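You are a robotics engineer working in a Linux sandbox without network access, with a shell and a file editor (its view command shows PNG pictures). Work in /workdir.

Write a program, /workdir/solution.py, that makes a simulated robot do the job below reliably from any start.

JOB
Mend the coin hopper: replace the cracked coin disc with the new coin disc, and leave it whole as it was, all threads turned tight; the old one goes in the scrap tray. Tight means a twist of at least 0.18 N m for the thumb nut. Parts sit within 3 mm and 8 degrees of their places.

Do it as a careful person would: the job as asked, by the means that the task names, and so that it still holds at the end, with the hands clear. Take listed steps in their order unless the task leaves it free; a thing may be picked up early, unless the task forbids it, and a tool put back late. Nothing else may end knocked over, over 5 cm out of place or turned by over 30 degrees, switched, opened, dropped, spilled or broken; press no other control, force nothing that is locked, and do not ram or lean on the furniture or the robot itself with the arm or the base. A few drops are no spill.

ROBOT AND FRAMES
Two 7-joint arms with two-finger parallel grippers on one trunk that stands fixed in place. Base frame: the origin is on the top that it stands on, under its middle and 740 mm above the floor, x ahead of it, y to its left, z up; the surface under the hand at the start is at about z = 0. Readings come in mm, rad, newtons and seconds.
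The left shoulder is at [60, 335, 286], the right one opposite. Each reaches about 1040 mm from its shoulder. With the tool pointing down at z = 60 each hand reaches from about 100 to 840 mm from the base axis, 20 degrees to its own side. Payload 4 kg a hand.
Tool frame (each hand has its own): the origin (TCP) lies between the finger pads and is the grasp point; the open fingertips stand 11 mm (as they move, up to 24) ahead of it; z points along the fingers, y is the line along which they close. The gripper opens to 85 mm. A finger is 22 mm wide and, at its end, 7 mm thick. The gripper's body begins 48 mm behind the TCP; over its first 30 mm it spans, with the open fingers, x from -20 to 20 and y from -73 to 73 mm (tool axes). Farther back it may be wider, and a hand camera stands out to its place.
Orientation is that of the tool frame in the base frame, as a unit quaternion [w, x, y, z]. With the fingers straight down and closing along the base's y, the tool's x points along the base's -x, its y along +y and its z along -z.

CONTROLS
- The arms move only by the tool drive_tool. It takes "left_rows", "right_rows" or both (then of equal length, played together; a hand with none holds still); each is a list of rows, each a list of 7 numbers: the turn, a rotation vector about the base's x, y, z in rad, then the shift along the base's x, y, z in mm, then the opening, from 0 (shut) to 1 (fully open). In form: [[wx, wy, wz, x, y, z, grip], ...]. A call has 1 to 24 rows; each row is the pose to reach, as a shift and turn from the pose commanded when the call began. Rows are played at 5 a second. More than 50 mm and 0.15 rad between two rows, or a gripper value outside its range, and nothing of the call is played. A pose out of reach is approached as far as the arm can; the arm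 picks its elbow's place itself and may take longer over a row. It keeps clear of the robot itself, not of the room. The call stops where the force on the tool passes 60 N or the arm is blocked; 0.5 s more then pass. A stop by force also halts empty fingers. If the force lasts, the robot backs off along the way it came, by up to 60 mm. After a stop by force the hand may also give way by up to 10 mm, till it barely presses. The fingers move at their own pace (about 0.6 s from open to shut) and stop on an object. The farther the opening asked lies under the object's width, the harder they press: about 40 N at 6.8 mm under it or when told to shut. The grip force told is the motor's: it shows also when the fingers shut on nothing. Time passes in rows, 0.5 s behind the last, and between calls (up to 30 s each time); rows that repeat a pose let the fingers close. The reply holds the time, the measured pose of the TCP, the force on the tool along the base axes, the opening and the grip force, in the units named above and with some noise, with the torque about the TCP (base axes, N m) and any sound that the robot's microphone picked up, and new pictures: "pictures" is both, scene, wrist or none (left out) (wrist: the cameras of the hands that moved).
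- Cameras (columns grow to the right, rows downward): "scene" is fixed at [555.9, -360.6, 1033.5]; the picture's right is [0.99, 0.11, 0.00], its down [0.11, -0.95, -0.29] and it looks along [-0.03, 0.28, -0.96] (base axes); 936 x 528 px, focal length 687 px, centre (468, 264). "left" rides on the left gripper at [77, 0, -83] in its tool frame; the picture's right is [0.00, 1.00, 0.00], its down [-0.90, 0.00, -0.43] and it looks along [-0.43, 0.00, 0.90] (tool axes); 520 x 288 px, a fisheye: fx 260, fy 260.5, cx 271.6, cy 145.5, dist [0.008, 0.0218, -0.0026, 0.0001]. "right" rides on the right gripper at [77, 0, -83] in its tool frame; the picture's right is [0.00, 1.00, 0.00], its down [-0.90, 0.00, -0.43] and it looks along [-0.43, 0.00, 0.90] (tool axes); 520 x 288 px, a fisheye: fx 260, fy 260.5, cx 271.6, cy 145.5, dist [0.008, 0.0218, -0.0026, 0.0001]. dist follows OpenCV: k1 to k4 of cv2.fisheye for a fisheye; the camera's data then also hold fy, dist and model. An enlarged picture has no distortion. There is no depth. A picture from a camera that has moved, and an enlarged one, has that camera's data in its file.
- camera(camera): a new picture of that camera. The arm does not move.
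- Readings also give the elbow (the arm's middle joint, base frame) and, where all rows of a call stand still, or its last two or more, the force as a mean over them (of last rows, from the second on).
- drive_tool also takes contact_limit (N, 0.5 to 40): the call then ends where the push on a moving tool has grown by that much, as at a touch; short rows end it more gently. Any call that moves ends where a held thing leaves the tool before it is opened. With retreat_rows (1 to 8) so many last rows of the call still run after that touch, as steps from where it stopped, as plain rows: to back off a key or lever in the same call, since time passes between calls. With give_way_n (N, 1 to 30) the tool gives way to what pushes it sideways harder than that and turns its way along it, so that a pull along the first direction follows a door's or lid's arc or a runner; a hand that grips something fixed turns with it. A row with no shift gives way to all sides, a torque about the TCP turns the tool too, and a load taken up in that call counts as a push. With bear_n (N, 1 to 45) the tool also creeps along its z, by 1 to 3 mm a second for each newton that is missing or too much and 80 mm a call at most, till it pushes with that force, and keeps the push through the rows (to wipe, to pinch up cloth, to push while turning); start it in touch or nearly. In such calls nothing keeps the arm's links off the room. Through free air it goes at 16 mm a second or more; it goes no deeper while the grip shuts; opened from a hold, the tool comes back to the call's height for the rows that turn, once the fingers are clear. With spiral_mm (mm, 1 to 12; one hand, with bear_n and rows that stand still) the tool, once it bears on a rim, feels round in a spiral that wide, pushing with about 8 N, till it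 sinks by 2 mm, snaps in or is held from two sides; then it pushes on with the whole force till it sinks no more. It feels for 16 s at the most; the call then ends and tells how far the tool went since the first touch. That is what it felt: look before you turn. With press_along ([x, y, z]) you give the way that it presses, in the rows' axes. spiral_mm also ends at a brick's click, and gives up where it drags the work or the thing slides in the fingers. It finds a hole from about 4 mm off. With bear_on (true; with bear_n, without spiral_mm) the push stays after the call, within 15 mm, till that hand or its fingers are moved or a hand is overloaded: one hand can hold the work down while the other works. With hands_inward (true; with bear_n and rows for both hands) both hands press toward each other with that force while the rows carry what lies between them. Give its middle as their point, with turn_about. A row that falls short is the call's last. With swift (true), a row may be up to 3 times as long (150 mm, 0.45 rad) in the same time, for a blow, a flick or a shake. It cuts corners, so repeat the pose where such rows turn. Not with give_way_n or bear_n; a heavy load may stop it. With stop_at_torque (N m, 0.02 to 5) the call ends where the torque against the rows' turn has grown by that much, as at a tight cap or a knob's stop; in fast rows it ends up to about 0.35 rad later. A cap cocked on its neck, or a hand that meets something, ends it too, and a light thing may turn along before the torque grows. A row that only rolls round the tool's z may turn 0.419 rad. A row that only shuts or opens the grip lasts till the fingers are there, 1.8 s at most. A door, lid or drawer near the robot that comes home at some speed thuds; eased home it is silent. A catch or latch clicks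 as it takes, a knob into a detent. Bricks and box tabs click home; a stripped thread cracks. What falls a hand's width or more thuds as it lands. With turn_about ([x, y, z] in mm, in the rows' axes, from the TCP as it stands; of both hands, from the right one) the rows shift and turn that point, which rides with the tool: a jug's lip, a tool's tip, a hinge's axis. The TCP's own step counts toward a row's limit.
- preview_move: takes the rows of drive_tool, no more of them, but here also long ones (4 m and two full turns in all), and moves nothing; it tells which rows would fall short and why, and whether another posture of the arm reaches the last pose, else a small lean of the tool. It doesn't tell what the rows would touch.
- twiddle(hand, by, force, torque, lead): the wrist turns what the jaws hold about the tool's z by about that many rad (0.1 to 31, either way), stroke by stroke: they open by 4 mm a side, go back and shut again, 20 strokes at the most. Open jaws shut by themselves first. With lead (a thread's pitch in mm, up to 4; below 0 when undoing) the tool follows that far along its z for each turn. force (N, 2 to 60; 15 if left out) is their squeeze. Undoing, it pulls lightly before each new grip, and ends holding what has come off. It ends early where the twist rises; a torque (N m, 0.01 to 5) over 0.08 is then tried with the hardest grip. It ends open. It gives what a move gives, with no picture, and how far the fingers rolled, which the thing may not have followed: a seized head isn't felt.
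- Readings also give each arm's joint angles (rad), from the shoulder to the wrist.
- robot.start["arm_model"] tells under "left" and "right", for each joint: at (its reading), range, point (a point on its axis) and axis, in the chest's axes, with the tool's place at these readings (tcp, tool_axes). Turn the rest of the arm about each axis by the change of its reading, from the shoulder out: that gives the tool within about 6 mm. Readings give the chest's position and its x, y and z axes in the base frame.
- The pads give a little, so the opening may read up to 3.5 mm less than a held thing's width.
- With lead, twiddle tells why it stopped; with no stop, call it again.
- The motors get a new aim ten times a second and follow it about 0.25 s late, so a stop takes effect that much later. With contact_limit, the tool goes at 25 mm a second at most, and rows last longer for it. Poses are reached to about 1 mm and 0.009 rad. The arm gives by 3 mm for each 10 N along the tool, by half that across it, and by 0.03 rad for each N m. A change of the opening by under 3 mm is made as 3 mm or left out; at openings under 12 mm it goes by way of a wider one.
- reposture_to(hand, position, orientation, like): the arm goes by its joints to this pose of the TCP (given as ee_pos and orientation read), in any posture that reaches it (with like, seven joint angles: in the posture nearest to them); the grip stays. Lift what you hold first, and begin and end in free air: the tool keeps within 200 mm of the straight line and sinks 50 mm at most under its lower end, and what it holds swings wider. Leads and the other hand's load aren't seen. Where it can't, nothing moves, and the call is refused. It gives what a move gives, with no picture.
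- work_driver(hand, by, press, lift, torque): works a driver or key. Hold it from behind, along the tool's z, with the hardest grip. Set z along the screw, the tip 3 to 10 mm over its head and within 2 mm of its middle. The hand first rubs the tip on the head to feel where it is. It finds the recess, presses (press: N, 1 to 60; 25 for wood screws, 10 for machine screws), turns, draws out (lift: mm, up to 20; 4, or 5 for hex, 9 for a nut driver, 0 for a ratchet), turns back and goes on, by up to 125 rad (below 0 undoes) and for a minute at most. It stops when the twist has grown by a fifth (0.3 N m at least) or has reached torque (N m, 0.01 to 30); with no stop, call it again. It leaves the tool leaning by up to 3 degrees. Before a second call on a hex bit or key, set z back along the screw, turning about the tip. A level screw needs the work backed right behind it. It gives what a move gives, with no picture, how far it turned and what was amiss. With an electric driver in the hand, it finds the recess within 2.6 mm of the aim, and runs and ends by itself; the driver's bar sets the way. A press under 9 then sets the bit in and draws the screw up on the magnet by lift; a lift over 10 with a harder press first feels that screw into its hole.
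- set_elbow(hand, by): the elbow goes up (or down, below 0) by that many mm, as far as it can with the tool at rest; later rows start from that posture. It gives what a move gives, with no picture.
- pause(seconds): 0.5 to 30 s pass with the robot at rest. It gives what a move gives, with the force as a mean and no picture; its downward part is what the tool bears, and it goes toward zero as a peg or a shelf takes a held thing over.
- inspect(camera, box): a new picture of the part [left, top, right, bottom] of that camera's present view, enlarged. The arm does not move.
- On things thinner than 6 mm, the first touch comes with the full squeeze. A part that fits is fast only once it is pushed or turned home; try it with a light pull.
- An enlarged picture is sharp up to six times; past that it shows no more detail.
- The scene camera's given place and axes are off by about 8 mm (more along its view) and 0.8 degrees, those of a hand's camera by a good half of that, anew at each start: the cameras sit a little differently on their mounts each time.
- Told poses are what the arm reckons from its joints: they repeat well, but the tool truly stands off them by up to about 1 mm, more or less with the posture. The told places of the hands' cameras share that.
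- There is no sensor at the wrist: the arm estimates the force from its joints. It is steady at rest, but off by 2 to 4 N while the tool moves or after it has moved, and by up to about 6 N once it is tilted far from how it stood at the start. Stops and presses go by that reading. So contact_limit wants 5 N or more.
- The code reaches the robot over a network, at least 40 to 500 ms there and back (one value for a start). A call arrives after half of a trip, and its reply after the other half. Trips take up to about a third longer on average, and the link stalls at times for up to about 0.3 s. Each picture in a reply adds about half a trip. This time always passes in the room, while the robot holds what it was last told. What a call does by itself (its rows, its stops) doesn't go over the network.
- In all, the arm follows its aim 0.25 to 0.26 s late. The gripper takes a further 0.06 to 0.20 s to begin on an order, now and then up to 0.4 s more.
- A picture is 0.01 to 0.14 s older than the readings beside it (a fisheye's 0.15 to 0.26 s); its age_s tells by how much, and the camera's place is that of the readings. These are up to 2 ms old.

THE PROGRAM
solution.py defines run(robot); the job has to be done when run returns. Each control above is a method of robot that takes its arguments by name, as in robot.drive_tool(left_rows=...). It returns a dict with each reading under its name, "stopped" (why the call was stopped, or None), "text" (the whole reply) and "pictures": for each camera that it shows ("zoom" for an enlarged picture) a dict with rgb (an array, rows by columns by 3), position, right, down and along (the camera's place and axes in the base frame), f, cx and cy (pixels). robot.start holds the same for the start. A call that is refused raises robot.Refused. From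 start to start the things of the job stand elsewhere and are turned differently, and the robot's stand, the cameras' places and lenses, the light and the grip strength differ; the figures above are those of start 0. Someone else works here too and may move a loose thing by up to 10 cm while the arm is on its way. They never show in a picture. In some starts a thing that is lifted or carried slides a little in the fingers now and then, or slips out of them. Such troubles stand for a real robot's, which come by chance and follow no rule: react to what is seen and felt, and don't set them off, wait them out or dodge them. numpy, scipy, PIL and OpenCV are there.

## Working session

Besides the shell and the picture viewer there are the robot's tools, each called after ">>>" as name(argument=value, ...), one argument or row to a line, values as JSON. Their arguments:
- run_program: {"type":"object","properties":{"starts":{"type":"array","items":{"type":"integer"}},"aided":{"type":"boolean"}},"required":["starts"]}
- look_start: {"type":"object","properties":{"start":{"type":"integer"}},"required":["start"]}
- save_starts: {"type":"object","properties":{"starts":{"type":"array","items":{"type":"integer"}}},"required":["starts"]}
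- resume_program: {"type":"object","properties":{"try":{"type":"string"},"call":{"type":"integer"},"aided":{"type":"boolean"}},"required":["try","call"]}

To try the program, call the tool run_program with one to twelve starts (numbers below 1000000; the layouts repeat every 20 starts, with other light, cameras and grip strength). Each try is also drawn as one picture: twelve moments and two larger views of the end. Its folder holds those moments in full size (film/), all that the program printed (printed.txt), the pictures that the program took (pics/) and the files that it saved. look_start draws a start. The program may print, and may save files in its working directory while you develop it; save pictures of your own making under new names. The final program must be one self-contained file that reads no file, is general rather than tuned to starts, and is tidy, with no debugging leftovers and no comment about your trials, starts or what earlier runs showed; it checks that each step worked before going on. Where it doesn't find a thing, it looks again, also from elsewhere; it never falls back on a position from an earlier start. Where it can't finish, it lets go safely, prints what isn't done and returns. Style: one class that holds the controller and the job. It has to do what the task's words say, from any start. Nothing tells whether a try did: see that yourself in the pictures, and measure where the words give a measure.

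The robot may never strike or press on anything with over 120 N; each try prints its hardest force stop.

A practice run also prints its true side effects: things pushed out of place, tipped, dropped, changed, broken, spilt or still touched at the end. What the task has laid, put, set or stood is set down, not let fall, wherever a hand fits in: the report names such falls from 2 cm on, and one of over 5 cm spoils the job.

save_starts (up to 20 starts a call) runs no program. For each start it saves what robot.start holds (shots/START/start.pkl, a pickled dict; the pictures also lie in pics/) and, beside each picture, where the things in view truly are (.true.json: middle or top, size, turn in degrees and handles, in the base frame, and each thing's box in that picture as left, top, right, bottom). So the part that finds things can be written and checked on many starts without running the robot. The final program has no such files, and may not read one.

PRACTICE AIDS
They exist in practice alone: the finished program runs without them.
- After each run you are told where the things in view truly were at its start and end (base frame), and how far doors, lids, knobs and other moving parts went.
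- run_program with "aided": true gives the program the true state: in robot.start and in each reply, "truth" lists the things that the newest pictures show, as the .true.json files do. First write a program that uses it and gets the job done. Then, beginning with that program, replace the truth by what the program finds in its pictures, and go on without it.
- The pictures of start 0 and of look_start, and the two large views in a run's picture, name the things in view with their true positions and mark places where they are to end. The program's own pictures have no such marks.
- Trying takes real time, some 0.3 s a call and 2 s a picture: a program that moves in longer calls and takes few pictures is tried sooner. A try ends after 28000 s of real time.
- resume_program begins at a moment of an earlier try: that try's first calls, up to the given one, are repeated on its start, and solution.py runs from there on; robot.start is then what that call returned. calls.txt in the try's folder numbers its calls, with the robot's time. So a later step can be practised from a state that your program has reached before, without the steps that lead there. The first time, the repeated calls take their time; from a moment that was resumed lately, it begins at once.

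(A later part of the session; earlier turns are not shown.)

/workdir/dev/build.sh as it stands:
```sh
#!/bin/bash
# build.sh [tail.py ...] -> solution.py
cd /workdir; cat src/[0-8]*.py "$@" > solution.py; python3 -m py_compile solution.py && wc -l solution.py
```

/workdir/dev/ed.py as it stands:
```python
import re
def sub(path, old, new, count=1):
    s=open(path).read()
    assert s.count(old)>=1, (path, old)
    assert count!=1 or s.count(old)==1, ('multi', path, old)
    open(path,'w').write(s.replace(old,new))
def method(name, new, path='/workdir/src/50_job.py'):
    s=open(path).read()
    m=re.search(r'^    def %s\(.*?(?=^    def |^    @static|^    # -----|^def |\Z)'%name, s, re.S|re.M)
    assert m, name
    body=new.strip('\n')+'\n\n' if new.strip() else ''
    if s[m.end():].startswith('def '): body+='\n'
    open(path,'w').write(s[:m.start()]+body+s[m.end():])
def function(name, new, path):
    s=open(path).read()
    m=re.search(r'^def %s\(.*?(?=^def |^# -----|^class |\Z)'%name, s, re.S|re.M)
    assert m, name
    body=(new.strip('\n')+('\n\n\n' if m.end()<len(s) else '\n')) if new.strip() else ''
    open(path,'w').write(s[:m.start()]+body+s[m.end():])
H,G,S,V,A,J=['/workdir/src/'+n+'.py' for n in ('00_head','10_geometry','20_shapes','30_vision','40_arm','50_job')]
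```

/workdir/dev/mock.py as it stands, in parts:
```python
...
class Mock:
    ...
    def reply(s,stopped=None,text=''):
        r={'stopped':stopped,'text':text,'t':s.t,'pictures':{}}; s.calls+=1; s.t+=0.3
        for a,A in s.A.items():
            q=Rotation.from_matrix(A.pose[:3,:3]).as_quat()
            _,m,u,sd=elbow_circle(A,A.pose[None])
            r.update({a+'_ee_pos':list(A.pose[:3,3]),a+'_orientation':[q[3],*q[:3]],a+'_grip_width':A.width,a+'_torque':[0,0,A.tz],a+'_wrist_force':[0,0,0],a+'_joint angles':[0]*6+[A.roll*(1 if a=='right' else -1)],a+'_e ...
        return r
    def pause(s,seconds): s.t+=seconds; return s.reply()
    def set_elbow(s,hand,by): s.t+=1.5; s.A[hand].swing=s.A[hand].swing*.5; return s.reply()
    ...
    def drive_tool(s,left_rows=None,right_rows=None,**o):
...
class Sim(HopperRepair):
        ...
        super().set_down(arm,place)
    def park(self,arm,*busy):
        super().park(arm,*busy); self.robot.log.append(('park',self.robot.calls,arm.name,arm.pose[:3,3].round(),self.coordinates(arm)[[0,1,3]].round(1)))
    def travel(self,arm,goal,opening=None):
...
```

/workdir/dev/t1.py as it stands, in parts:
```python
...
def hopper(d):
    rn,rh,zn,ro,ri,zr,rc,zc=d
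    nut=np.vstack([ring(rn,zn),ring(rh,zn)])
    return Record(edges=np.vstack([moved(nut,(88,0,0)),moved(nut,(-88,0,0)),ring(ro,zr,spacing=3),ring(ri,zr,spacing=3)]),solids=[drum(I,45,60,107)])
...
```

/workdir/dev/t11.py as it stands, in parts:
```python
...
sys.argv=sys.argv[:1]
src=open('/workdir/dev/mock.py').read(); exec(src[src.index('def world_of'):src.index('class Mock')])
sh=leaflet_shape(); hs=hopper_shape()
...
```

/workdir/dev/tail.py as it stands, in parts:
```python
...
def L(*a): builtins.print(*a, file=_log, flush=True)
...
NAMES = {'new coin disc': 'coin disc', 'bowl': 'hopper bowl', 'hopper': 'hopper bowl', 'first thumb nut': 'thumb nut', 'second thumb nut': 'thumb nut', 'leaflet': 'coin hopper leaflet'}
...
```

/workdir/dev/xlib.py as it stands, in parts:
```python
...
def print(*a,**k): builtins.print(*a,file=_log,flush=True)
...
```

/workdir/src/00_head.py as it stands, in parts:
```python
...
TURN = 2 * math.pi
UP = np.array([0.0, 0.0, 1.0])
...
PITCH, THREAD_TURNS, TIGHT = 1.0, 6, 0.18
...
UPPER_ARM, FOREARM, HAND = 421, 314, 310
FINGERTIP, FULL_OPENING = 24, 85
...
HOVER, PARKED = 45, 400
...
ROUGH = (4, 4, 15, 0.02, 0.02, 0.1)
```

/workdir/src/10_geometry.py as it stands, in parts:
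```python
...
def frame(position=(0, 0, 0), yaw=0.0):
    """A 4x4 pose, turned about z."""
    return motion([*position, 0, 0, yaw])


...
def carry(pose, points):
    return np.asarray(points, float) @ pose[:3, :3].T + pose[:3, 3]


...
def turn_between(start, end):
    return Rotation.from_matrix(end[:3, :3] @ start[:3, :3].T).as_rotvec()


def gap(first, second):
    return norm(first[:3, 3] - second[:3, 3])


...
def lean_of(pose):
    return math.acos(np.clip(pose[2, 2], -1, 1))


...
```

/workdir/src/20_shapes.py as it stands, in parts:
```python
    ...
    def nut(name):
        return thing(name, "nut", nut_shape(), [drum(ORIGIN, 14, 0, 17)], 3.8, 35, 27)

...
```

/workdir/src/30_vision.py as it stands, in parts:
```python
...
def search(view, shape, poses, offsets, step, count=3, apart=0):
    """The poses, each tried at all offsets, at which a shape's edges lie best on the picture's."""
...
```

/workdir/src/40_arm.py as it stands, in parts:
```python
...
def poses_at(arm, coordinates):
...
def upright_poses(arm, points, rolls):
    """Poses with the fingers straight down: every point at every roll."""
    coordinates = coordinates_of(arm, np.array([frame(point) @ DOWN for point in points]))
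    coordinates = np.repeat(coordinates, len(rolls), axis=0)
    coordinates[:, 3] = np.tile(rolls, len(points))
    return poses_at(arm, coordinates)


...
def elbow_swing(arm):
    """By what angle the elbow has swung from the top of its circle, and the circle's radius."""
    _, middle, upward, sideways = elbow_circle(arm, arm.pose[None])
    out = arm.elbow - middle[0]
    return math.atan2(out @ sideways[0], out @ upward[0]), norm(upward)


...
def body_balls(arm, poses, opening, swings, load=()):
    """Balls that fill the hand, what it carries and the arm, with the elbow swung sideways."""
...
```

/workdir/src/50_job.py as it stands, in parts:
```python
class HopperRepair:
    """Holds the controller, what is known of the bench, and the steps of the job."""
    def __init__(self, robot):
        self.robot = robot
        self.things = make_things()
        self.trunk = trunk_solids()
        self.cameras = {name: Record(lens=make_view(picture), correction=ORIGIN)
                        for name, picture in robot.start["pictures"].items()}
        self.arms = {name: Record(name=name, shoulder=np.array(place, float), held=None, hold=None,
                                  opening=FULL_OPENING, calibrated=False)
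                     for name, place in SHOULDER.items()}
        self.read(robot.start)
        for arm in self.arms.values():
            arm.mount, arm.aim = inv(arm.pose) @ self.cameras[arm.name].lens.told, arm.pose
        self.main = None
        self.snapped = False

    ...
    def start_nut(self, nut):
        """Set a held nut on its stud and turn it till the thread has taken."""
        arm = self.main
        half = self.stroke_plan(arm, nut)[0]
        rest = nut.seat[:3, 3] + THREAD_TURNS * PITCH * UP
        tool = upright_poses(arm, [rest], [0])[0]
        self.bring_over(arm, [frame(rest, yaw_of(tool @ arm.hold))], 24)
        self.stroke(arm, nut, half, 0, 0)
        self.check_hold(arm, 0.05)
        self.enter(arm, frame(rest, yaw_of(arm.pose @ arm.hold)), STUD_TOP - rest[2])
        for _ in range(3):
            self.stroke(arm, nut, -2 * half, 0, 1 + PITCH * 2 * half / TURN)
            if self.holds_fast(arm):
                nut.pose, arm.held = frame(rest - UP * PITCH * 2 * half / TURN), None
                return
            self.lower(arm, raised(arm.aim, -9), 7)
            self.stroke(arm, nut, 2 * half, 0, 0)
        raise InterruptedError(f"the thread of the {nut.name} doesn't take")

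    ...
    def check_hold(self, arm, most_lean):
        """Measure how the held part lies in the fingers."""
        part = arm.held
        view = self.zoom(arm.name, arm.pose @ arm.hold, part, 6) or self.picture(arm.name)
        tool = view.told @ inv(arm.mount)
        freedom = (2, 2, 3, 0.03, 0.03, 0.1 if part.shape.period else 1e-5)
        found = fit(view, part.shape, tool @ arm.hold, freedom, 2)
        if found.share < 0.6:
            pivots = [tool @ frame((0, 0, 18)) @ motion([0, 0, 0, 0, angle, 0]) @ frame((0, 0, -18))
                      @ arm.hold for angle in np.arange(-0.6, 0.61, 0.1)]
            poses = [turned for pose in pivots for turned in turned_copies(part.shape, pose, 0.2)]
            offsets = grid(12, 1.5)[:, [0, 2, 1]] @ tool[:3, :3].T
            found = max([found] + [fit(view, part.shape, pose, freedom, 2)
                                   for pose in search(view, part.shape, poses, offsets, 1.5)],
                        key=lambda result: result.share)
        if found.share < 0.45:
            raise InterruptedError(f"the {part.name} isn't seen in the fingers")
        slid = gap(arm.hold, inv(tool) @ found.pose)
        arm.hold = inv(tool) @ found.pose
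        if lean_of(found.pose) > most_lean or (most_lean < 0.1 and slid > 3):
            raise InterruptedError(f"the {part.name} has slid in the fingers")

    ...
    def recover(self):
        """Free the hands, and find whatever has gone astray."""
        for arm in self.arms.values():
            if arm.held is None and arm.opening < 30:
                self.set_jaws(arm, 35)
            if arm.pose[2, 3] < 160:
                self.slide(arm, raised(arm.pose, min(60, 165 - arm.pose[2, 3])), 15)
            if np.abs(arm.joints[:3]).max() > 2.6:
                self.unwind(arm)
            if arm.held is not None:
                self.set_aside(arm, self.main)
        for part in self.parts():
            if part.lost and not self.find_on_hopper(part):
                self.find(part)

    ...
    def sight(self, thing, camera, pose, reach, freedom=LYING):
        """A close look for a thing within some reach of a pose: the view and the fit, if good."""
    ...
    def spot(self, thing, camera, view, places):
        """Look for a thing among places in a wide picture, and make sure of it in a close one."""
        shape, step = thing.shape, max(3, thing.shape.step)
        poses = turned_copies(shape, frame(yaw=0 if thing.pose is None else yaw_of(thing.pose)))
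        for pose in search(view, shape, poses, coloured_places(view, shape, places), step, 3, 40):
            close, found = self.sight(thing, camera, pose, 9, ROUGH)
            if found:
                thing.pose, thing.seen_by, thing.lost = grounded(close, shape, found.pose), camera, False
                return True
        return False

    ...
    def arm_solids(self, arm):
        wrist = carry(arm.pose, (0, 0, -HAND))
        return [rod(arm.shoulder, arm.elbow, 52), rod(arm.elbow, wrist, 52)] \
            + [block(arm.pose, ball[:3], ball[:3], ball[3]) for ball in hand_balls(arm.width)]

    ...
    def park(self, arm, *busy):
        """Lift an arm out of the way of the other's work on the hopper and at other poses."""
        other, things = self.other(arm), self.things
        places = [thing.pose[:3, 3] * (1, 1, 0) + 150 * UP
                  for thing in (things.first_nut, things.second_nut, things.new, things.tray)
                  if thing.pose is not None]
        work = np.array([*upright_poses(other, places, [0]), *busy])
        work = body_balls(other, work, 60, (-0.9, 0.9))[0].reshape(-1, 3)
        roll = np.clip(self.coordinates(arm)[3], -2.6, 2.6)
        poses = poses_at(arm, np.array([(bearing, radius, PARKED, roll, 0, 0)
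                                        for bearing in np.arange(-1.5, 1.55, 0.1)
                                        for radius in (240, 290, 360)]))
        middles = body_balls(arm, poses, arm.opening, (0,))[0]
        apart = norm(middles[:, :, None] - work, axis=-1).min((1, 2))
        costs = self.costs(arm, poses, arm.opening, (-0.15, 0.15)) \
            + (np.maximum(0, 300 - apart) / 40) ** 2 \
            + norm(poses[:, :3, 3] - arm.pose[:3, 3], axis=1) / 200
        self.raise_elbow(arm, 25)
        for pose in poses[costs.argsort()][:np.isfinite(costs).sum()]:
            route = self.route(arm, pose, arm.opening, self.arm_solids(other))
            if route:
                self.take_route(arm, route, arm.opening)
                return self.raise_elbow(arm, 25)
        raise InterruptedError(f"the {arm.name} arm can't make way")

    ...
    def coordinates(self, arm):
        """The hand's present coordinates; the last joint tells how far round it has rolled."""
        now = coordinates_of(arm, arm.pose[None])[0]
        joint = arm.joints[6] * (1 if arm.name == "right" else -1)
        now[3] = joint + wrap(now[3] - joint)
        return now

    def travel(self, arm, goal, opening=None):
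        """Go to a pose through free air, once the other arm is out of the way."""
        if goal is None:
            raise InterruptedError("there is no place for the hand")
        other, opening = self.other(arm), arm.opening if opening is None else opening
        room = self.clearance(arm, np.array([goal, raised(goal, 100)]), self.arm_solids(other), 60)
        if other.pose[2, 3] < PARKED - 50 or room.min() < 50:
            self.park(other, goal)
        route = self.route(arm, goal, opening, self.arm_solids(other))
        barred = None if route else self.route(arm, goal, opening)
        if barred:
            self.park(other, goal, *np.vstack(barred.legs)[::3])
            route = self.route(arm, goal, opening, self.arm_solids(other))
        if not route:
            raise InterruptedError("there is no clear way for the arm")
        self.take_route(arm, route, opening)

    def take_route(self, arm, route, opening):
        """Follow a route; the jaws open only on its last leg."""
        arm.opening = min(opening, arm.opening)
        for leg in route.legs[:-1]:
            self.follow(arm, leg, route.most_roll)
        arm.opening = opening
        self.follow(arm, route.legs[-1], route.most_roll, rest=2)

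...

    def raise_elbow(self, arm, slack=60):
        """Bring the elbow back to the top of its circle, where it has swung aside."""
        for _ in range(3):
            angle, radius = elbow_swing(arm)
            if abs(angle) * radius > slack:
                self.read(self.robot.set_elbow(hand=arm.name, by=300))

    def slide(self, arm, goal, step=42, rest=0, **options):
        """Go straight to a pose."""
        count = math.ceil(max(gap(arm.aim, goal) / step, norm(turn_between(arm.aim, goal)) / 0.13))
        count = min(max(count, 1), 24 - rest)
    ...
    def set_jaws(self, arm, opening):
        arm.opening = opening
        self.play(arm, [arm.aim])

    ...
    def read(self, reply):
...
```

```bash
cd /workdir && python - <<'EOF'
import glob,re,collections
C=collections.Counter(); F=collections.Counter()
for f in sorted(glob.glob('runs/01[2-6]*/log.txt')+glob.glob('runs/027*/log.txt')+glob.glob('runs/030*/log.txt')):
    cur=None;t0=0
    for l in open(f):
        m=re.search(r'^\d+ (\d+)s . (\S+) .* w (\S+) g (\S+)',l)
        if m:
            t,st,w,g=int(m[1]),m[2],float(m[3]),float(m[4])
            if ('unscrew/slide' in st or 'take/slide' in st) and 26<w<29: cur=w; t0=t; C[w>27.15]+=1
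        if 'slipped' in l: F[cur>27.15]+=1; print(f,cur,t-t0,l.strip())
print(C,F)
EOF
```

```text
runs/014_start0/log.txt 26.8 776 >>> Trouble: the new coin disc slipped out of the fingers.
runs/016_start40/log.txt 26.9 7 >>> Trouble: the first thumb nut slipped out of the fingers.
runs/016_start40/log.txt 26.9 2 >>> Trouble: the second thumb nut slipped out of the fingers.
runs/016_start53/log.txt 27.4 2 >>> Trouble: the second thumb nut slipped out of the fingers.
runs/016_start56/log.txt 26.9 2 >>> Trouble: the first thumb nut slipped out of the fingers.
runs/016_start59/log.txt 27.7 1 >>> Trouble: the first thumb nut slipped out of the fingers.
runs/030_start59/log.txt 27.4 5 >>> Trouble: the second thumb nut slipped out of the fingers.
Counter({False: 93, True: 33}) Counter({False: 4, True: 3})
```

```bash
cd /workdir && sed -n '/def reach_for_nut/,/def unscrew/p' src/50_job.py && python - <<'EOF'
exec(open('/workdir/dev/ed.py').read())
sub(J,'''            if np.abs(arm.joints[:3]).max() > 2.6:
                self.unwind(arm)
''','')
method('unwind','')
method('park','''
    def park(self, arm, busy=(), radii=(240, 290, 360)):
        """Lift an arm out of the way of the other's work on the hopper and at other poses."""
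        other, things = self.other(arm), self.things
        places = [thing.pose[:3, 3] * (1, 1, 0) + 150 * UP
                  for thing in (things.first_nut, things.second_nut, things.new, things.tray)
                  if thing.pose is not None]
        work = np.array([*upright_poses(other, places, [0]), *busy])
        work = body_balls(other, work, 60, (-0.9, 0.9))[0].reshape(-1, 3)
        roll = np.clip(self.coordinates(arm)[3], -2.6, 2.6)
        poses = poses_at(arm, np.array([(bearing, radius, PARKED, roll, 0, 0)
                                        for bearing in np.arange(-1.5, 1.55, 0.1) for radius in radii]))
        middles = body_balls(arm, poses, arm.opening, (0,))[0]
        apart = norm(middles[:, :, None] - work, axis=-1).min((1, 2))
        costs = self.costs(arm, poses, arm.opening, (-0.15, 0.15)) \\
            + (np.maximum(0, 300 - apart) / 40) ** 2 \\
            + norm(poses[:, :3, 3] - arm.pose[:3, 3], axis=1) / 200
        self.raise_elbow(arm, 25)
        for pose in poses[costs.argsort()][:np.isfinite(costs).sum()]:
            route = self.route(arm, pose, arm.opening, self.arm_solids(other))
            if route:
                self.take_route(arm, route, arm.opening)
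                return self.raise_elbow(arm, 25)
        raise InterruptedError(f"the {arm.name} arm can't make way")

    def unwind(self, arm):
        """Turn a shoulder back that has gone round; with the upper arm upright that moves little."""
        self.park(arm, [self.other(arm).pose], [FOREARM + 16])
        bearing, _, _, roll = self.coordinates(arm)[:4] * arm.side
        self.read(self.robot.reposture_to(
            hand=arm.name, position=arm.pose[:3, 3].tolist(),
            orientation=np.roll(Rotation.from_matrix(arm.pose[:3, :3]).as_quat(), 1).tolist(),
            like=[float(bearing), 0.05, 0, 1.5, 0, 1.6, float(roll)]))
        arm.aim = arm.pose
''')
sub(J,'''        other, opening = self.other(arm), arm.opening if opening is None else opening
''','''        if arm.joints[1] < 0 or abs(arm.joints[2]) > 2.2:
            self.unwind(arm)
        other, opening = self.other(arm), arm.opening if opening is None else opening
''')
sub(J,"self.park(other, goal)","self.park(other, [goal])")
sub(J,"self.park(other, goal, *np.vstack(barred.legs)[::3])","self.park(other, [goal, *np.vstack(barred.legs)[::3]])")
sub(J,'''joint = arm.joints[6] * (1 if arm.name == "right" else -1)''','''joint = arm.joints[6] * arm.side''')
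sub(J,'''        self.arms = {name: Record(name=name, shoulder=np.array(place, float), held=None, hold=None,
                                  opening=FULL_OPENING, calibrated=False)''','''        self.arms = {name: Record(name=name, shoulder=np.array(place, float), side=-np.sign(place[1]),
                                  held=None, hold=None, opening=FULL_OPENING, calibrated=False)''')
method('raise_elbow','''
    def raise_elbow(self, arm, slack=60):
        """Bring the elbow back to the top of its circle, where it has swung aside."""
        for _ in range(3):
            (angle, radius), before = elbow_swing(arm), arm.elbow
            if abs(angle) * radius > slack:
                self.read(self.robot.set_elbow(hand=arm.name, by=300))
            if norm(arm.elbow - before) < 5:
                return
''')
sub(J,'''            close, found = self.sight(thing, camera, pose, 9, ROUGH)
            if found:''','''            close, found = self.sight(thing, camera, pose, 9, ROUGH)
            if found and (found.share > 0.62 or thing is not self.things.hopper):''')
sub(J,'''        slid = gap(arm.hold, inv(tool) @ found.pose)
        arm.hold = inv(tool) @ found.pose
        if lean_of(found.pose) > most_lean or (most_lean < 0.1 and slid > 3):''','''        arm.hold = inv(tool) @ found.pose
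        if lean_of(found.pose) > most_lean:''')
sub(J,'''                nut.pose, arm.held = frame(rest - UP * PITCH * 2 * half / TURN), None
                return
''','''                nut.pose, arm.held = frame(rest - UP * PITCH * 2 * half / TURN), None
                return self.set_jaws(arm, nut.opening)
''')
M='/workdir/dev/mock.py'
sub(M,"[0]*6+[A.roll","[0,.5,0,0,0,0]+[A.roll")
sub(M,'''    def park(self,arm,*busy):
        super().park(arm,*busy);''','''    def park(self,arm,*busy):
        super().park(arm,*busy);''')
EOF
cat > dev/drops.py <<'EOF'

# ======================= DROP INJECTION (experiments only) =======================
_play = HopperRepair.play
_D = Record(rng=None, part=None, left=None, count={})
DROP_P = 0.6
def play(self, arm, poses, **options):
    D = _D
    if D.rng is None: D.rng = np.random.default_rng(int(abs(self.robot.start['left_ee_pos'][0] * 10)))
    part = arm.held
    if part is not D.part:
        D.part, D.left = part, None
        if part is not None and D.count.get((part.name, part.seated), 0) < 1 and D.rng.random() < DROP_P:
            D.left = int(D.rng.integers(2, 13))
    free = part is not None and not part.seated and not options and gap(poses[-1], arm.aim) > 8
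    if free and D.left is not None:
        if D.left >= len(poses): D.left -= len(poses)
        else:
            k = D.left; D.left = None; key = (part.name, False); D.count[key] = D.count.get(key, 0) + 0.5
            rows = [[*turn_between(arm.aim, p), *(p - arm.aim)[:3, 3], (0 if i < k - 1 else part.width + 8) / 85] for i, p in enumerate(poses[:k + 2])]
            self.read(self.robot.drive_tool(**{f"{arm.name}_rows": np.array(rows).tolist()})); arm.aim = poses[:k + 2][-1]
            self.robot.pause(seconds=2)
            for cam in ('scene', arm.name):
                self.robot.camera(camera=cam)
                L('   DROP', part.name, cam, 'from', carry(inv(self.things.hopper.pose), (arm.pose @ arm.hold)[:3, 3]).round(), 'to',
                  [(carry(inv(self.things.hopper.pose), t['centre']).round(), t['tilt']) for t in self.robot.truth if t['name'] == NAMES.get(part.name, part.name) and 'centre' in t])
            return _play(self, arm, [arm.aim])
    return _play(self, arm, poses, **options)
HopperRepair.play = play
EOF
python dev/mock.py 75 66 | cut -c1-200; bash dev/build.sh dev/tail.py dev/drops.py
```

```text
    def reach_for_nut(self, nut):
        """Bring the open fingers round a nut on its stud, with the hand midway in its roll."""
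        arm = self.main
        self.travel(arm, raised(self.grip_on_stud(nut, 0), HOVER), nut.opening)
        if not self.measure(nut, arm.name, 4, LOOSE):
            raise InterruptedError(f"the {nut.name} isn't seen on its stud")
        nut.seat = frame((*nut.pose[:2, 3], SEAT["nut"]))
        nut.pose = raised(nut.seat, max(0, nut.pose[2, 3] - SEAT["nut"] - 0.6))
        self.descend(arm, self.grip_on_stud(nut, 0))

    def unscrew(self, nut):
== 75 left [10.9, 12.8] t 692 cpu 7 trunk(36,160,l,6,0.1) leaf(28,180,l,6,0.1) reach -1 parks ['[ 349. -306.]']
The hopper is mended.
== 66 right [inf, 10.6] t 845 cpu 13 leaf(14,263,r,5,-0.1) reach 8 parks ['[ 85. 694.]']
The hopper is mended.
1716 solution.py
```

```bash
cd /workdir && wc -l src/*.py && cat dev/build.sh && cat src/00_head.py src/10_geometry.py
```

```text
   42 src/00_head.py
   94 src/10_geometry.py
  174 src/20_shapes.py
  209 src/30_vision.py
  156 src/40_arm.py
  948 src/50_job.py
 1623 total
#!/bin/bash
# build.sh [tail.py ...] -> solution.py
cd /workdir; cat src/[0-8]*.py "$@" > solution.py; python3 -m py_compile solution.py && wc -l solution.py
"""Mend the coin hopper: replace its cracked coin disc and put it together again.

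Things are found by fitting models of their edges to pictures. One arm does all work on the
hopper, after calibrating its hand camera there; the other is parked, and helps only with a disc
or tray that the first can't reach. Lengths are in mm, angles in rad and poses are 4x4 matrices.

A step that goes amiss raises InterruptedError and is tried again once the hand is free and every
part is accounted for. RuntimeError ends the job.
"""
import math
from types import SimpleNamespace as Record

import cv2
import numpy as np
from numpy.linalg import inv, norm
from scipy.optimize import least_squares
from scipy.spatial.transform import Rotation

TURN = 2 * math.pi
UP = np.array([0.0, 0.0, 1.0])
ORIGIN = np.eye(4)

# The hopper's x runs through both studs, its y towards the leaflet and the wall behind it.
STUD = 88
SEAT = {"disc": 46, "stirrer": 65, "cap": 80, "bowl": 54, "nut": 58}
PIN_TOP, STUD_TOP, TRAY_FLOOR = 92, 70, 4
PITCH, THREAD_TURNS, TIGHT = 1.0, 6, 0.18
BENCH = np.array([[-630, -380], [630, 450]])
PAGE_LEAN = math.radians(60)

# The arms.
SHOULDER = {"left": (60, 335, 286), "right": (60, -335, 286)}
UPPER_ARM, FOREARM, HAND = 421, 314, 310
FINGERTIP, FULL_OPENING = 24, 85
DOWN = np.diag([1.0, -1.0, -1.0, 1.0])
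HOVER, PARKED = 45, 400
TILTS = np.radians([0, 12, -12, 22, -22, 31, -31, 40, -40])

# How far a fit may shift and turn a thing: lying level, anyhow, or seen with a rough camera.
LYING = (4, 4, 0.001, 1e-5, 1e-5, 0.1)
LOOSE = (4, 4, 4, 0.02, 0.02, 0.1)
ROUGH = (4, 4, 15, 0.02, 0.02, 0.1)


# ---------------------------------------------------------------- geometry

def frame(position=(0, 0, 0), yaw=0.0):
    """A 4x4 pose, turned about z."""
    return motion([*position, 0, 0, yaw])


def motion(step):
    """A 4x4 pose from a shift and a rotation vector."""
    pose = np.eye(4)
    pose[:3, 3] = step[:3]
    pose[:3, :3] = Rotation.from_rotvec(step[3:]).as_matrix()
    return pose


def carry(pose, points):
    return np.asarray(points, float) @ pose[:3, :3].T + pose[:3, 3]


def shifted(pose, shift):
    return frame(shift) @ pose


def raised(pose, height):
    return shifted(pose, (0, 0, height))


def turn_between(start, end):
    return Rotation.from_matrix(end[:3, :3] @ start[:3, :3].T).as_rotvec()


def gap(first, second):
    return norm(first[:3, 3] - second[:3, 3])


def yaw_of(pose):
    return math.atan2(pose[1, 0] - pose[0, 1], pose[0, 0] + pose[1, 1])


def lean_of(pose):
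    return math.acos(np.clip(pose[2, 2], -1, 1))


def wrap(angle, period=TURN):
    return (angle + period / 2) % period - period / 2


def unit(vectors):
    return vectors / (norm(vectors, axis=-1, keepdims=True) + 1e-9)


def grid(reach, step):
    """Level offsets on a square grid, up to a radius."""
    line = np.arange(-(reach // step), reach // step + 1) * step
    points = np.stack(np.meshgrid(line, line, [0.0]), -1).reshape(-1, 3)
    return points[norm(points, axis=1) <= reach + step / 2]


def block(pose, low, high, round_by=0.0):
    """A box with rounded edges; with no width it is a rod or a ball."""
    low, high = np.array(low, float), np.array(high, float)
    return Record(inverse=inv(pose @ frame((low + high) / 2)), half=(high - low) / 2,
                  radius=round_by, drum=False)


def drum(pose, radius, low, high):
    """A cylinder along the z of a pose."""
    return Record(inverse=inv(pose @ frame((0, 0, (low + high) / 2))),
                  half=np.array([radius, (high - low) / 2]), radius=0.0, drum=True)


def rod(start, end, radius):
    along = np.subtract(end, start)
    swing = unit(np.cross(UP, along)) * math.acos(unit(along)[2])
    return block(motion([*start, *swing]), (0, 0, 0), (0, 0, norm(along)), radius)


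def distance(solids, points):
    """Signed distance from points to the nearest of the solids."""
    least = np.full(points.shape[:-1], 1e3)
    for solid in solids:
        local = np.abs(carry(solid.inverse, points))
        if solid.drum:
            local = np.stack([np.hypot(local[..., 0], local[..., 1]), local[..., 2]], -1)
        over = local - solid.half
        away = norm(np.maximum(over, 0), axis=-1) + np.minimum(over.max(-1), 0)
        least = np.minimum(least, away - solid.radius)
    return least


def placed(solid, pose):
    return Record(**{**vars(solid), "inverse": solid.inverse @ inv(pose)})
```

```bash
cd /workdir && cat src/20_shapes.py src/30_vision.py
```

```text
# ---------------------------------------------------------------- shapes
# An edge is a row: a point, its tangent, and the way that its wall faces if it is the foot of
# a wall, which shows from that side only. A part's origin is the middle of its underside.

def ring(radius, height, centre=(0, 0), wall=0, spacing=1.5):
    angles = np.linspace(0, TURN, max(24, int(TURN * radius / spacing)), endpoint=False)
    out = np.column_stack([np.cos(angles), np.sin(angles), 0 * angles])
    return np.hstack([out * radius + [*centre, height], np.cross(UP, out), out * wall])


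def line(start, end, wall=0, spacing=1.5):
    along = np.subtract(end, start)
    count = max(3, int(norm(along) / spacing))
    points = start + along * (np.arange(count)[:, None] + 1) / (count + 1)
    rest = np.r_[unit(along), np.cross(unit(along), UP) * wall]
    return np.hstack([points, np.tile(rest, (count, 1))])


def square(half, height, part=1.0, **style):
    side = line((half, -half * part, height), (half, half * part, height), **style)
    return repeated(side, 4)


def repeated(edges, times):
    """Edges copied round the z axis."""
    turns = [frame(yaw=TURN * k / times)[:3, :3] for k in range(times)]
    return np.vstack([(edges.reshape(-1, 3) @ turn.T).reshape(-1, 9) for turn in turns])


def moved(edges, shift):
    return edges + np.r_[shift, np.zeros(6)]


def mirrored(edges):
    return np.vstack([edges, edges * np.tile([1, -1, 1], 3)])


def nut_shape():
    return Record(edges=np.vstack([ring(13.07, 17, spacing=1), ring(3.25, 17, spacing=0.6)]),
                  solids=[drum(ORIGIN, 13, 0, 17)], colour="yellow", period=0,
                  radius=14, height=17, step=1.5, tint=0.2)


def cap_shape():
    edges = [ring(11, 16, spacing=1), ring(8, 19, spacing=1), ring(11, 0, wall=1, spacing=1)]
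    return Record(edges=np.vstack(edges), solids=[drum(ORIGIN, 11, 0, 16), drum(ORIGIN, 8, 0, 19)],
                  colour="yellow", period=0, radius=11, height=19, step=1.5, tint=0.2)


def stirrer_shape():
    blade = np.vstack([mirrored(line((13, 2.45, 11.3), (30, 2.45, 11.3), spacing=0.9)),
                       line((31, -2, 11.3), (31, 2, 11.3), spacing=0.5)])
    edges = [ring(12, 14, spacing=1), ring(12, 0, wall=1, spacing=1),
             square(5.58, 14, spacing=0.9), repeated(blade, 2)]
    solids = [drum(ORIGIN, 12, 0, 14), block(ORIGIN, (-31, -2.4, 2), (31, 2.4, 11.3))]
    return Record(edges=np.vstack(edges), solids=solids, colour="red", period=TURN / 2,
                  radius=31, height=14, step=1.5, tint=0.15)


def disc_shape(colour):
    pocket = np.vstack([ring(11.9, 5, (19, 19)), ring(11.9, 0, (19, 19), wall=-1, spacing=3)])
    edges = [ring(41.5, 5, spacing=2), ring(41.5, 0, wall=1, spacing=4), repeated(pocket, 4),
             ring(12, 19), square(5.58, 19, spacing=0.9)]
    return Record(edges=np.vstack(edges), solids=[drum(ORIGIN, 12, 0, 19)], colour=colour,
                  period=TURN / 4, radius=42, height=19, step=2.5, tint=0.25)


def bowl_shape():
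    ear = [mirrored(line((32, 48.95, 3.5), (99, 12.75, 3.5), spacing=2)),
           line((102, -8, 3.5), (102, 8, 3.5)), line((-28, 50.3, 3.5), (28, 50.3, 3.5), spacing=3),
           ring(4.3, 3.5, (88, 0), spacing=1)]
    edges = [ring(50.42, 54, spacing=3), ring(46.85, 54, spacing=3), repeated(np.vstack(ear), 2)]
    wall = [block(frame(yaw=yaw), (44, -12.5, 6), (48.5, 12.5, 53))
            for yaw in np.arange(12) * TURN / 12]
    return Record(edges=np.vstack(edges), solids=wall, colour="blue", period=TURN / 2,
                  radius=103, height=54, step=3, tint=0.3)


def hopper_shape():
    """The whole hopper, as it looks with bowl and nuts on."""
    bowl, nut = bowl_shape(), nut_shape()
    nuts = repeated(moved(nut.edges[::2], (STUD, 0, SEAT["nut"])), 2)
    edges = [moved(bowl.edges, (0, 0, SEAT["bowl"])), nuts,
             moved(cap_shape().edges[::2], (0, 0, SEAT["cap"]))]
    solids = [placed(solid, frame((0, 0, SEAT["bowl"]))) for solid in bowl.solids] \
        + [drum(frame((x, 0, SEAT["nut"])), 13, 0, 17) for x in (-STUD, STUD)]
    return Record(edges=np.vstack(edges), solids=solids, colour="blue", period=TURN / 2,
                  radius=110, height=108, step=3, tint=0.3)


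def tray_shape():
    """The tray is of one colour: its rim shows well on the far sides, its foot on the near ones."""
    corner = ring(10, 35, (52.3, 52.3), wall=-1)
    edges = [square(62.3, 35, 0.84, wall=-1, spacing=3), square(59.7, 35, 0.85, wall=-1, spacing=6),
             square(62.3, 0, 0.84, wall=1, spacing=2), repeated(corner[1:len(corner) // 4], 4)]
    return Record(edges=np.vstack(edges), solids=[], colour="red", period=TURN / 4,
                  radius=88, height=35, step=3, tint=0.25)


def leaflet_shape():
    """The outline and ruling of the leaflet's page, which leans back from its front foot."""
    strokes = [((x, 0), (x, 304)) for x in (-210, 210)] \
        + [((x, 8), (x, 277)) for x in (-101, 0, 101)] \
        + [((-210, y), (210, y)) for y in (0, 304)] + [((-202, 143.5), (202, 143.5))] \
        + [((113, y), (188, y)) for y in (50.5, 89.7)] \
        + [((x, 50), (x, 90)) for x in (113.3, 188.3)] \
        + [((-101, 218), (0, 189)), ((0, 210), (101, 181.5)), ((101, 200.5), (202, 172))]
    edges = np.vstack([line((*a, 0), (*b, 0), spacing=9) for a, b in strokes])
    edges = carry(motion([0, 0, 0, PAGE_LEAN, 0, 0]), edges.reshape(-1, 3)).reshape(-1, 9)
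    return Record(edges=edges, solids=[], colour=None, period=TURN, radius=260, height=265, step=5)


def make_things():
    """The things of the job.

    bulk is the room that one takes. The rest tells how it is gripped: the height of the
    fingertips over its underside, the jaws' opening round it and on it, and their turns about it.
    """
    all_round = np.arange(24) * TURN / 24

    def thing(name, kind, shape, bulk, tips=0, opening=0, width=0, spins=all_round, aside=0):
        return Record(name=name, kind=kind, shape=shape, bulk=bulk, tips=tips, opening=opening,
                      width=width, spins=spins, aside=aside, pose=None, seat=None, seated=False,
                      fitted=False, lost=False, seen_by=None)

    def nut(name):
        return thing(name, "nut", nut_shape(), [drum(ORIGIN, 14, 0, 17)], 3.8, 35, 27)

    def disc(name, colour):
        bulk = [drum(ORIGIN, 42, 0, 5), drum(ORIGIN, 12, 0, 19)]
        return thing(name, "disc", disc_shape(colour), bulk, 7, 36, 24)

    stirrer = stirrer_shape()
    page = motion([0, 0, 0, PAGE_LEAN, 0, 0])
    return Record(
        hopper=thing("hopper", "hopper", hopper_shape(),
                     [block(ORIGIN, (-108, -58, 0), (108, 58, 55)),
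                      block(ORIGIN, (-125, -70, 0), (125, 70, 25)),
                      drum(ORIGIN, 7, 0, PIN_TOP)]
                     + [drum(frame((x, 0, 0)), 3, 0, STUD_TOP) for x in (-STUD, STUD)]),
        leaflet=thing("leaflet", "leaflet", leaflet_shape(),
                      [block(page, (-212, 0, -4), (212, 307, 2)),
                       block(ORIGIN, (-212, 0, 0), (212, 195, 3))]),
        tray=thing("scrap tray", "tray", tray_shape(),
                   [block(frame(yaw=yaw), (59, -63, 0), (63, 63, 35))
                    for yaw in np.arange(4) * TURN / 4]),
        new=disc("new coin disc", "white"), old=disc("cracked coin disc", "tan"),
        stirrer=thing("stirrer", "stirrer", stirrer, stirrer.solids, 3, 36, 24, (0, TURN / 2)),
        cap=thing("spindle cap", "cap", cap_shape(), [drum(ORIGIN, 11, 0, 19)], 3, 35, 22),
        bowl=thing("bowl", "bowl", bowl_shape(),
                   [drum(ORIGIN, 51, 0, 54), block(ORIGIN, (-102, -16, 0), (102, 16, 4)),
                    block(ORIGIN, (-72, -40, 0), (72, 40, 4))], 31, 22, 5, (0, TURN / 2), 48.6),
        first_nut=nut("first thumb nut"), second_nut=nut("second thumb nut"))


def grip_on(part, spin, tilt, side):
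    """A tool pose in a part's axes; tilted, the pads' lower corners take the grip."""
    tips = part.tips + 11 * abs(math.sin(tilt))
    return frame((0, 0, tips), spin) @ DOWN @ frame((9.5 * math.sin(tilt), side * part.aside, 0)) \
        @ motion([0, 0, 0, 0, tilt, 0]) @ frame((0, 0, -FINGERTIP))


def outline(part):
    """Points round a part, in its own axes."""
    if part.kind == "bowl":
        ears = [(x, y, 0) for x in (-102, 102) for y in (-11, 11)] \
            + [(x, y, 0) for x in (-66, 66) for y in (-31, 0, 31)]
        return np.vstack([ring(51, 0, spacing=20)[::2, :3], ring(51, 54, spacing=20)[::2, :3], ears])
    if part.kind == "stirrer":
        return np.vstack([ring(12, 0)[::6, :3], [(x, 0, 2) for x in (-31, -20, 20, 31)]])
    points = ring(part.shape.radius, 0, spacing=20)[::2, :3]
    return np.vstack([points, points[::2] / 2, [(0, 0, 0)]])


# ---------------------------------------------------------------- pictures

def make_view(picture, correction=np.eye(4)):
    """A picture with its camera; the correction is the camera's true pose in the told one."""
    told = np.eye(4)
    told[:3, :3] = Rotation.from_matrix(
        np.column_stack([picture[axis] for axis in ("right", "down", "along")])).as_matrix()
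    told[:3, 3] = picture["position"]
    return Record(rgb=cv2.GaussianBlur(np.float32(picture["rgb"]), (0, 0), 0.7), told=told,
                  pose=told @ correction, dist=picture.get("dist"), hidden=[],
                  focal=np.array([picture["f"], picture.get("fy", picture["f"])]),
                  centre=np.array([picture["cx"], picture["cy"]]) - 0.5)


def project(view, points, camera=None):
    local = carry(inv(view.pose if camera is None else camera), points)
    if view.dist is None:
        flat = local[..., :2] / np.maximum(local[..., 2:], 1e-3)
    else:
        angle = np.arctan2(norm(local[..., :2], axis=-1, keepdims=True), local[..., 2:])
        flat = unit(local[..., :2]) * angle * np.polyval([*view.dist[::-1], 1], angle ** 2)
    return flat * view.focal + view.centre


def inside(view, pixels, margin=2):
    size = np.array(view.rgb.shape[1::-1])
    return ((pixels >= margin) & (pixels <= size - 1 - margin)).all(-1)


def sample(image, pixels):
    """Interpolated values at an array (rows, columns, 2) of pixels; zero outside the image."""
    return cv2.remap(image, np.float32(np.clip(pixels, -9, 9999)), None, cv2.INTER_LINEAR)


def pixels_per_mm(view, point):
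    return view.focal[0] / norm(point - view.pose[:3, 3])


def visible_edges(view, shape, pose):
    """The rows of a shape's edges that face the camera and that nothing covers."""
    points = carry(pose, shape.edges[:, :3])
    towards = unit(view.pose[:3, 3] - points)
    facing = ((shape.edges[:, 6:] @ pose[:3, :3].T) * towards).sum(1) >= 0
    rays = points[:, None] + towards[:, None] * np.geomspace(1.5, 110, 40)[:, None]
    depths = np.minimum(np.arange(30, 190, 3), norm(points - view.pose[:3, 3], axis=1)[:, None] - 1.5)
    clear = (distance(shape.solids, carry(inv(pose), rays)).min(1) > -0.2) \
        & (distance(view.hidden, view.pose[:3, 3] - towards[:, None] * depths[..., None]).min(1) > 0.5)
    return shape.edges[facing & clear]


def edge_normals(view, edges, pose):
    """Where edges fall in the picture, and the directions across them there."""
    pixels = project(view, carry(pose, edges[:, :3]))
    along = unit(project(view, carry(pose, edges[:, :3] + 0.2 * edges[:, 3:6])) - pixels)
    return pixels, np.column_stack([-along[:, 1], along[:, 0]])


def edge_field(view, blur):
    """Edge directions as complex numbers of the doubled angle, alike for weak and strong edges."""
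    rgb = cv2.GaussianBlur(view.rgb, (0, 0), max(0.4, blur / 3))
    slope = (cv2.Sobel(rgb, -1, 1, 0) + 1j * cv2.Sobel(rgb, -1, 0, 1)) / 8
    power = (np.abs(slope) ** 2).sum(2)
    field = (slope ** 2).sum(2) / (power + 4 * np.median(power) + 6)
    return cv2.GaussianBlur(np.float32(np.dstack([field.real, field.imag])), (0, 0), blur)


def search(view, shape, poses, offsets, step, count=3, apart=0):
    """The poses, each tried at all offsets, at which a shape's edges lie best on the picture's."""
    if not len(offsets):
        return []
    centre = poses[0][:3, 3] + offsets.mean(0)
    field = edge_field(view, max(0.7, 0.45 * step * pixels_per_mm(view, centre)))
    scores = np.zeros((len(poses), len(offsets)))
    for row, pose in zip(scores, poses):
        middle = shifted(pose, offsets.mean(0))
        edges = visible_edges(view, shape, middle)
        edges = edges[::len(edges) // 130 + 1]
        if len(edges) < 10:
            continue
        doubled = (edge_normals(view, edges, middle)[1] @ [1, 1j]) ** 2
        for first in range(0, len(offsets), 4000):
            points = carry(pose, edges[:, :3]) + offsets[first:first + 4000, None]
            values = sample(field, project(view, points))
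            row[first:first + 4000] = (values[..., 0] @ doubled.real
                                       + values[..., 1] @ doubled.imag) / len(edges)
    best = []
    for _ in range(count):
        which, where = np.unravel_index(scores.argmax(), scores.shape)
        if scores[which, where] < 0 and best:
            break
        best.append(shifted(poses[which], offsets[where]))
        scores[:, norm(offsets - offsets[where], axis=1) < max(apart, 1.6 * step)] = -1
    return best


def find_edges(view, pixels, normals, reach):
    """How far along its normal the nearest clear edge lies from each pixel, and its strength."""
    steps = np.arange(-math.ceil(reach) - 2, math.ceil(reach) + 2.1, 0.5)
    line = pixels[:, None] + normals[:, None] * steps[:, None]
    aside = 1.5 * (normals @ [[0, 1], [-1, 0]])[:, None]
    left, middle, right = (sample(view.rgb, line + k * aside) for k in (-1, 0, 1))
    colour = (left + middle + right) / 3
    slope = norm(colour[:, 2:] - colour[:, :-2], axis=2)
    slope = np.maximum(slope - 0.25 * norm(left - right, axis=2)[:, 1:-1], 0)
    before, here, after = slope[:, :-2], slope[:, 1:-1], slope[:, 2:]
    steps = steps[2:-2]
    merit = np.sqrt(here) * ((here >= before) & (here > after)) * np.exp(-(steps / reach) ** 2)
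    index = np.arange(len(pixels)), merit.argmax(1)
    bend = before[index] - 2 * here[index] + after[index]
    fine = np.clip(0.25 * (before[index] - after[index]) / np.minimum(bend, -1e-6), -0.5, 0.5)
    return steps[index[1]] + fine, here[index] * (merit[index] > 0)


def fit(view, shape, pose, freedom, reach=2.5):
    """Pull a shape onto the picture's edges.

    freedom gives the spread allowed in each of the six ways that the shape may shift and turn.
    The result holds the pose and the share of the edges in view that the picture bears out.
    """
    freedom = np.array(freedom, float)
    scale = pixels_per_mm(view, pose[:3, 3])
    state = np.zeros(6)

    def posed(values):
        return pose @ motion(values * freedom)

    for width in reach * np.array([1, 1, 0.6, 0.4, 0.25, 0.15, 0.1, 0.1]):
        width = max(2.0, width * scale)
        edges = visible_edges(view, shape, posed(state))
        pixels, normals = edge_normals(view, edges, posed(state))
        shown = inside(view, pixels, width + 3)
        if shown.sum() < 15:
            return Record(pose=pose, share=0.0, shown=0.0)
        edges, pixels, normals = edges[shown], pixels[shown], normals[shown]
        gap, strength = find_edges(view, pixels, normals, width)
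        slopes = np.column_stack([
            ((project(view, carry(posed(state + nudge), edges[:, :3])) - pixels) * normals).sum(1)
            for nudge in np.eye(6) * 1e-3]) * 1e3
        change = np.zeros(6)
        for spread in (0.7, 0.4, 0.3):
            miss = (gap - slopes @ change) / (spread * width)
            weight = strength ** 2 / (strength ** 2 + 25) / (1 + miss ** 2) ** 2 / width ** 2
            change = np.linalg.solve(slopes.T @ (slopes * weight[:, None]) + np.eye(6),
                                     slopes.T @ (gap * weight) - state)
        state += change
    good = (np.abs(gap - slopes @ change) < max(0.8, 0.2 * scale)) & (strength > 2.0)
    expected = len(shape.edges) - norm(shape.edges[:, 6:], axis=1).sum() / 2
    return Record(pose=posed(state), share=good.mean(), shown=len(edges) / expected,
                  points=edges[good, :3])


def colour_mask(view, colour):
    """Where a wide picture has a colour, judged against the grey of the table."""
    hue, saturation, value = cv2.split(cv2.cvtColor(
        view.rgb / np.float32(np.median(view.rgb.reshape(-1, 3), axis=0) + 1), cv2.COLOR_RGB2HSV))
    if colour == "white":
        return np.float32((saturation < 0.25) & (value > 1.15))
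    middle, spread, least = {"blue": (210, 30, 0.3), "yellow": (48, 18, 0.4),
                             "red": (0, 18, 0.35), "tan": (38, 22, 0.2)}[colour]
    return np.float32((np.abs(wrap(hue - middle, 360)) < spread) & (saturation > least))


def turned_copies(shape, pose, spread=TURN):
    """A pose turned about its upright, finely enough for a search, up to spread either way."""
    span = min(spread, shape.period / 2)
    count = math.ceil(span * min(shape.radius, 150) / shape.step / 1.4)
    return [pose @ frame(yaw=span * k / max(count, 1))
            for k in range(-count, count + (span < shape.period / 2 or not count))]


def coloured_places(view, shape, places):
    """Those places on the table at which a wide picture has a thing's colour."""
    size = 0.4 * shape.radius * pixels_per_mm(view, places.mean(0))
    amount = cv2.GaussianBlur(colour_mask(view, shape.colour), (0, 0), size)
    pixels = project(view, places + UP * shape.height / 2)
    found = np.concatenate([sample(amount, some[None])[0]
                            for some in np.array_split(pixels, len(pixels) // 30000 + 1)])
    return places[found > shape.tint]


def grounded(view, shape, pose):
    """A pose slid along the line of sight till it lies level on the table."""
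    camera, middle = view.pose[:3, 3], carry(pose, 0.7 * shape.height * UP)
    share = (camera[2] - 0.7 * shape.height) / (camera[2] - middle[2])
    return frame((*(camera + share * (middle - camera))[:2], 0), yaw_of(pose))


def solve_hand_eye(sightings, guess, shape):
    """The camera's true pose in its told one, and the pose of a thing seen from several sides.

    Each sighting is a told camera pose and the pose of the thing in that camera's axes.
    """
    middle = frame((0, 0, 0.75 * shape.height))
    lean_error = max(0.0015, 0.15 / shape.radius)

    def thing(values):
        return frame((*(guess[:2, 3] + values[6:8]), guess[2, 3]), yaw_of(guess) + values[8])

    def misses(values):
        rows = [values[:3] / 5, values[3:6] / 0.008]
        for told, relative in sightings:
            seen, wanted = told @ motion(values[:6]) @ relative @ middle, thing(values) @ middle
            rows += [(seen - wanted)[:3, 3] / 0.25, turn_between(wanted, seen) / lean_error]
        return np.concatenate(rows)

    result = least_squares(misses, np.zeros(9), x_scale=[1] * 3 + [0.01] * 3 + [1, 1, 0.01])
    return motion(result.x[:6]), thing(result.x), np.abs(result.fun[6:]).max()
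```

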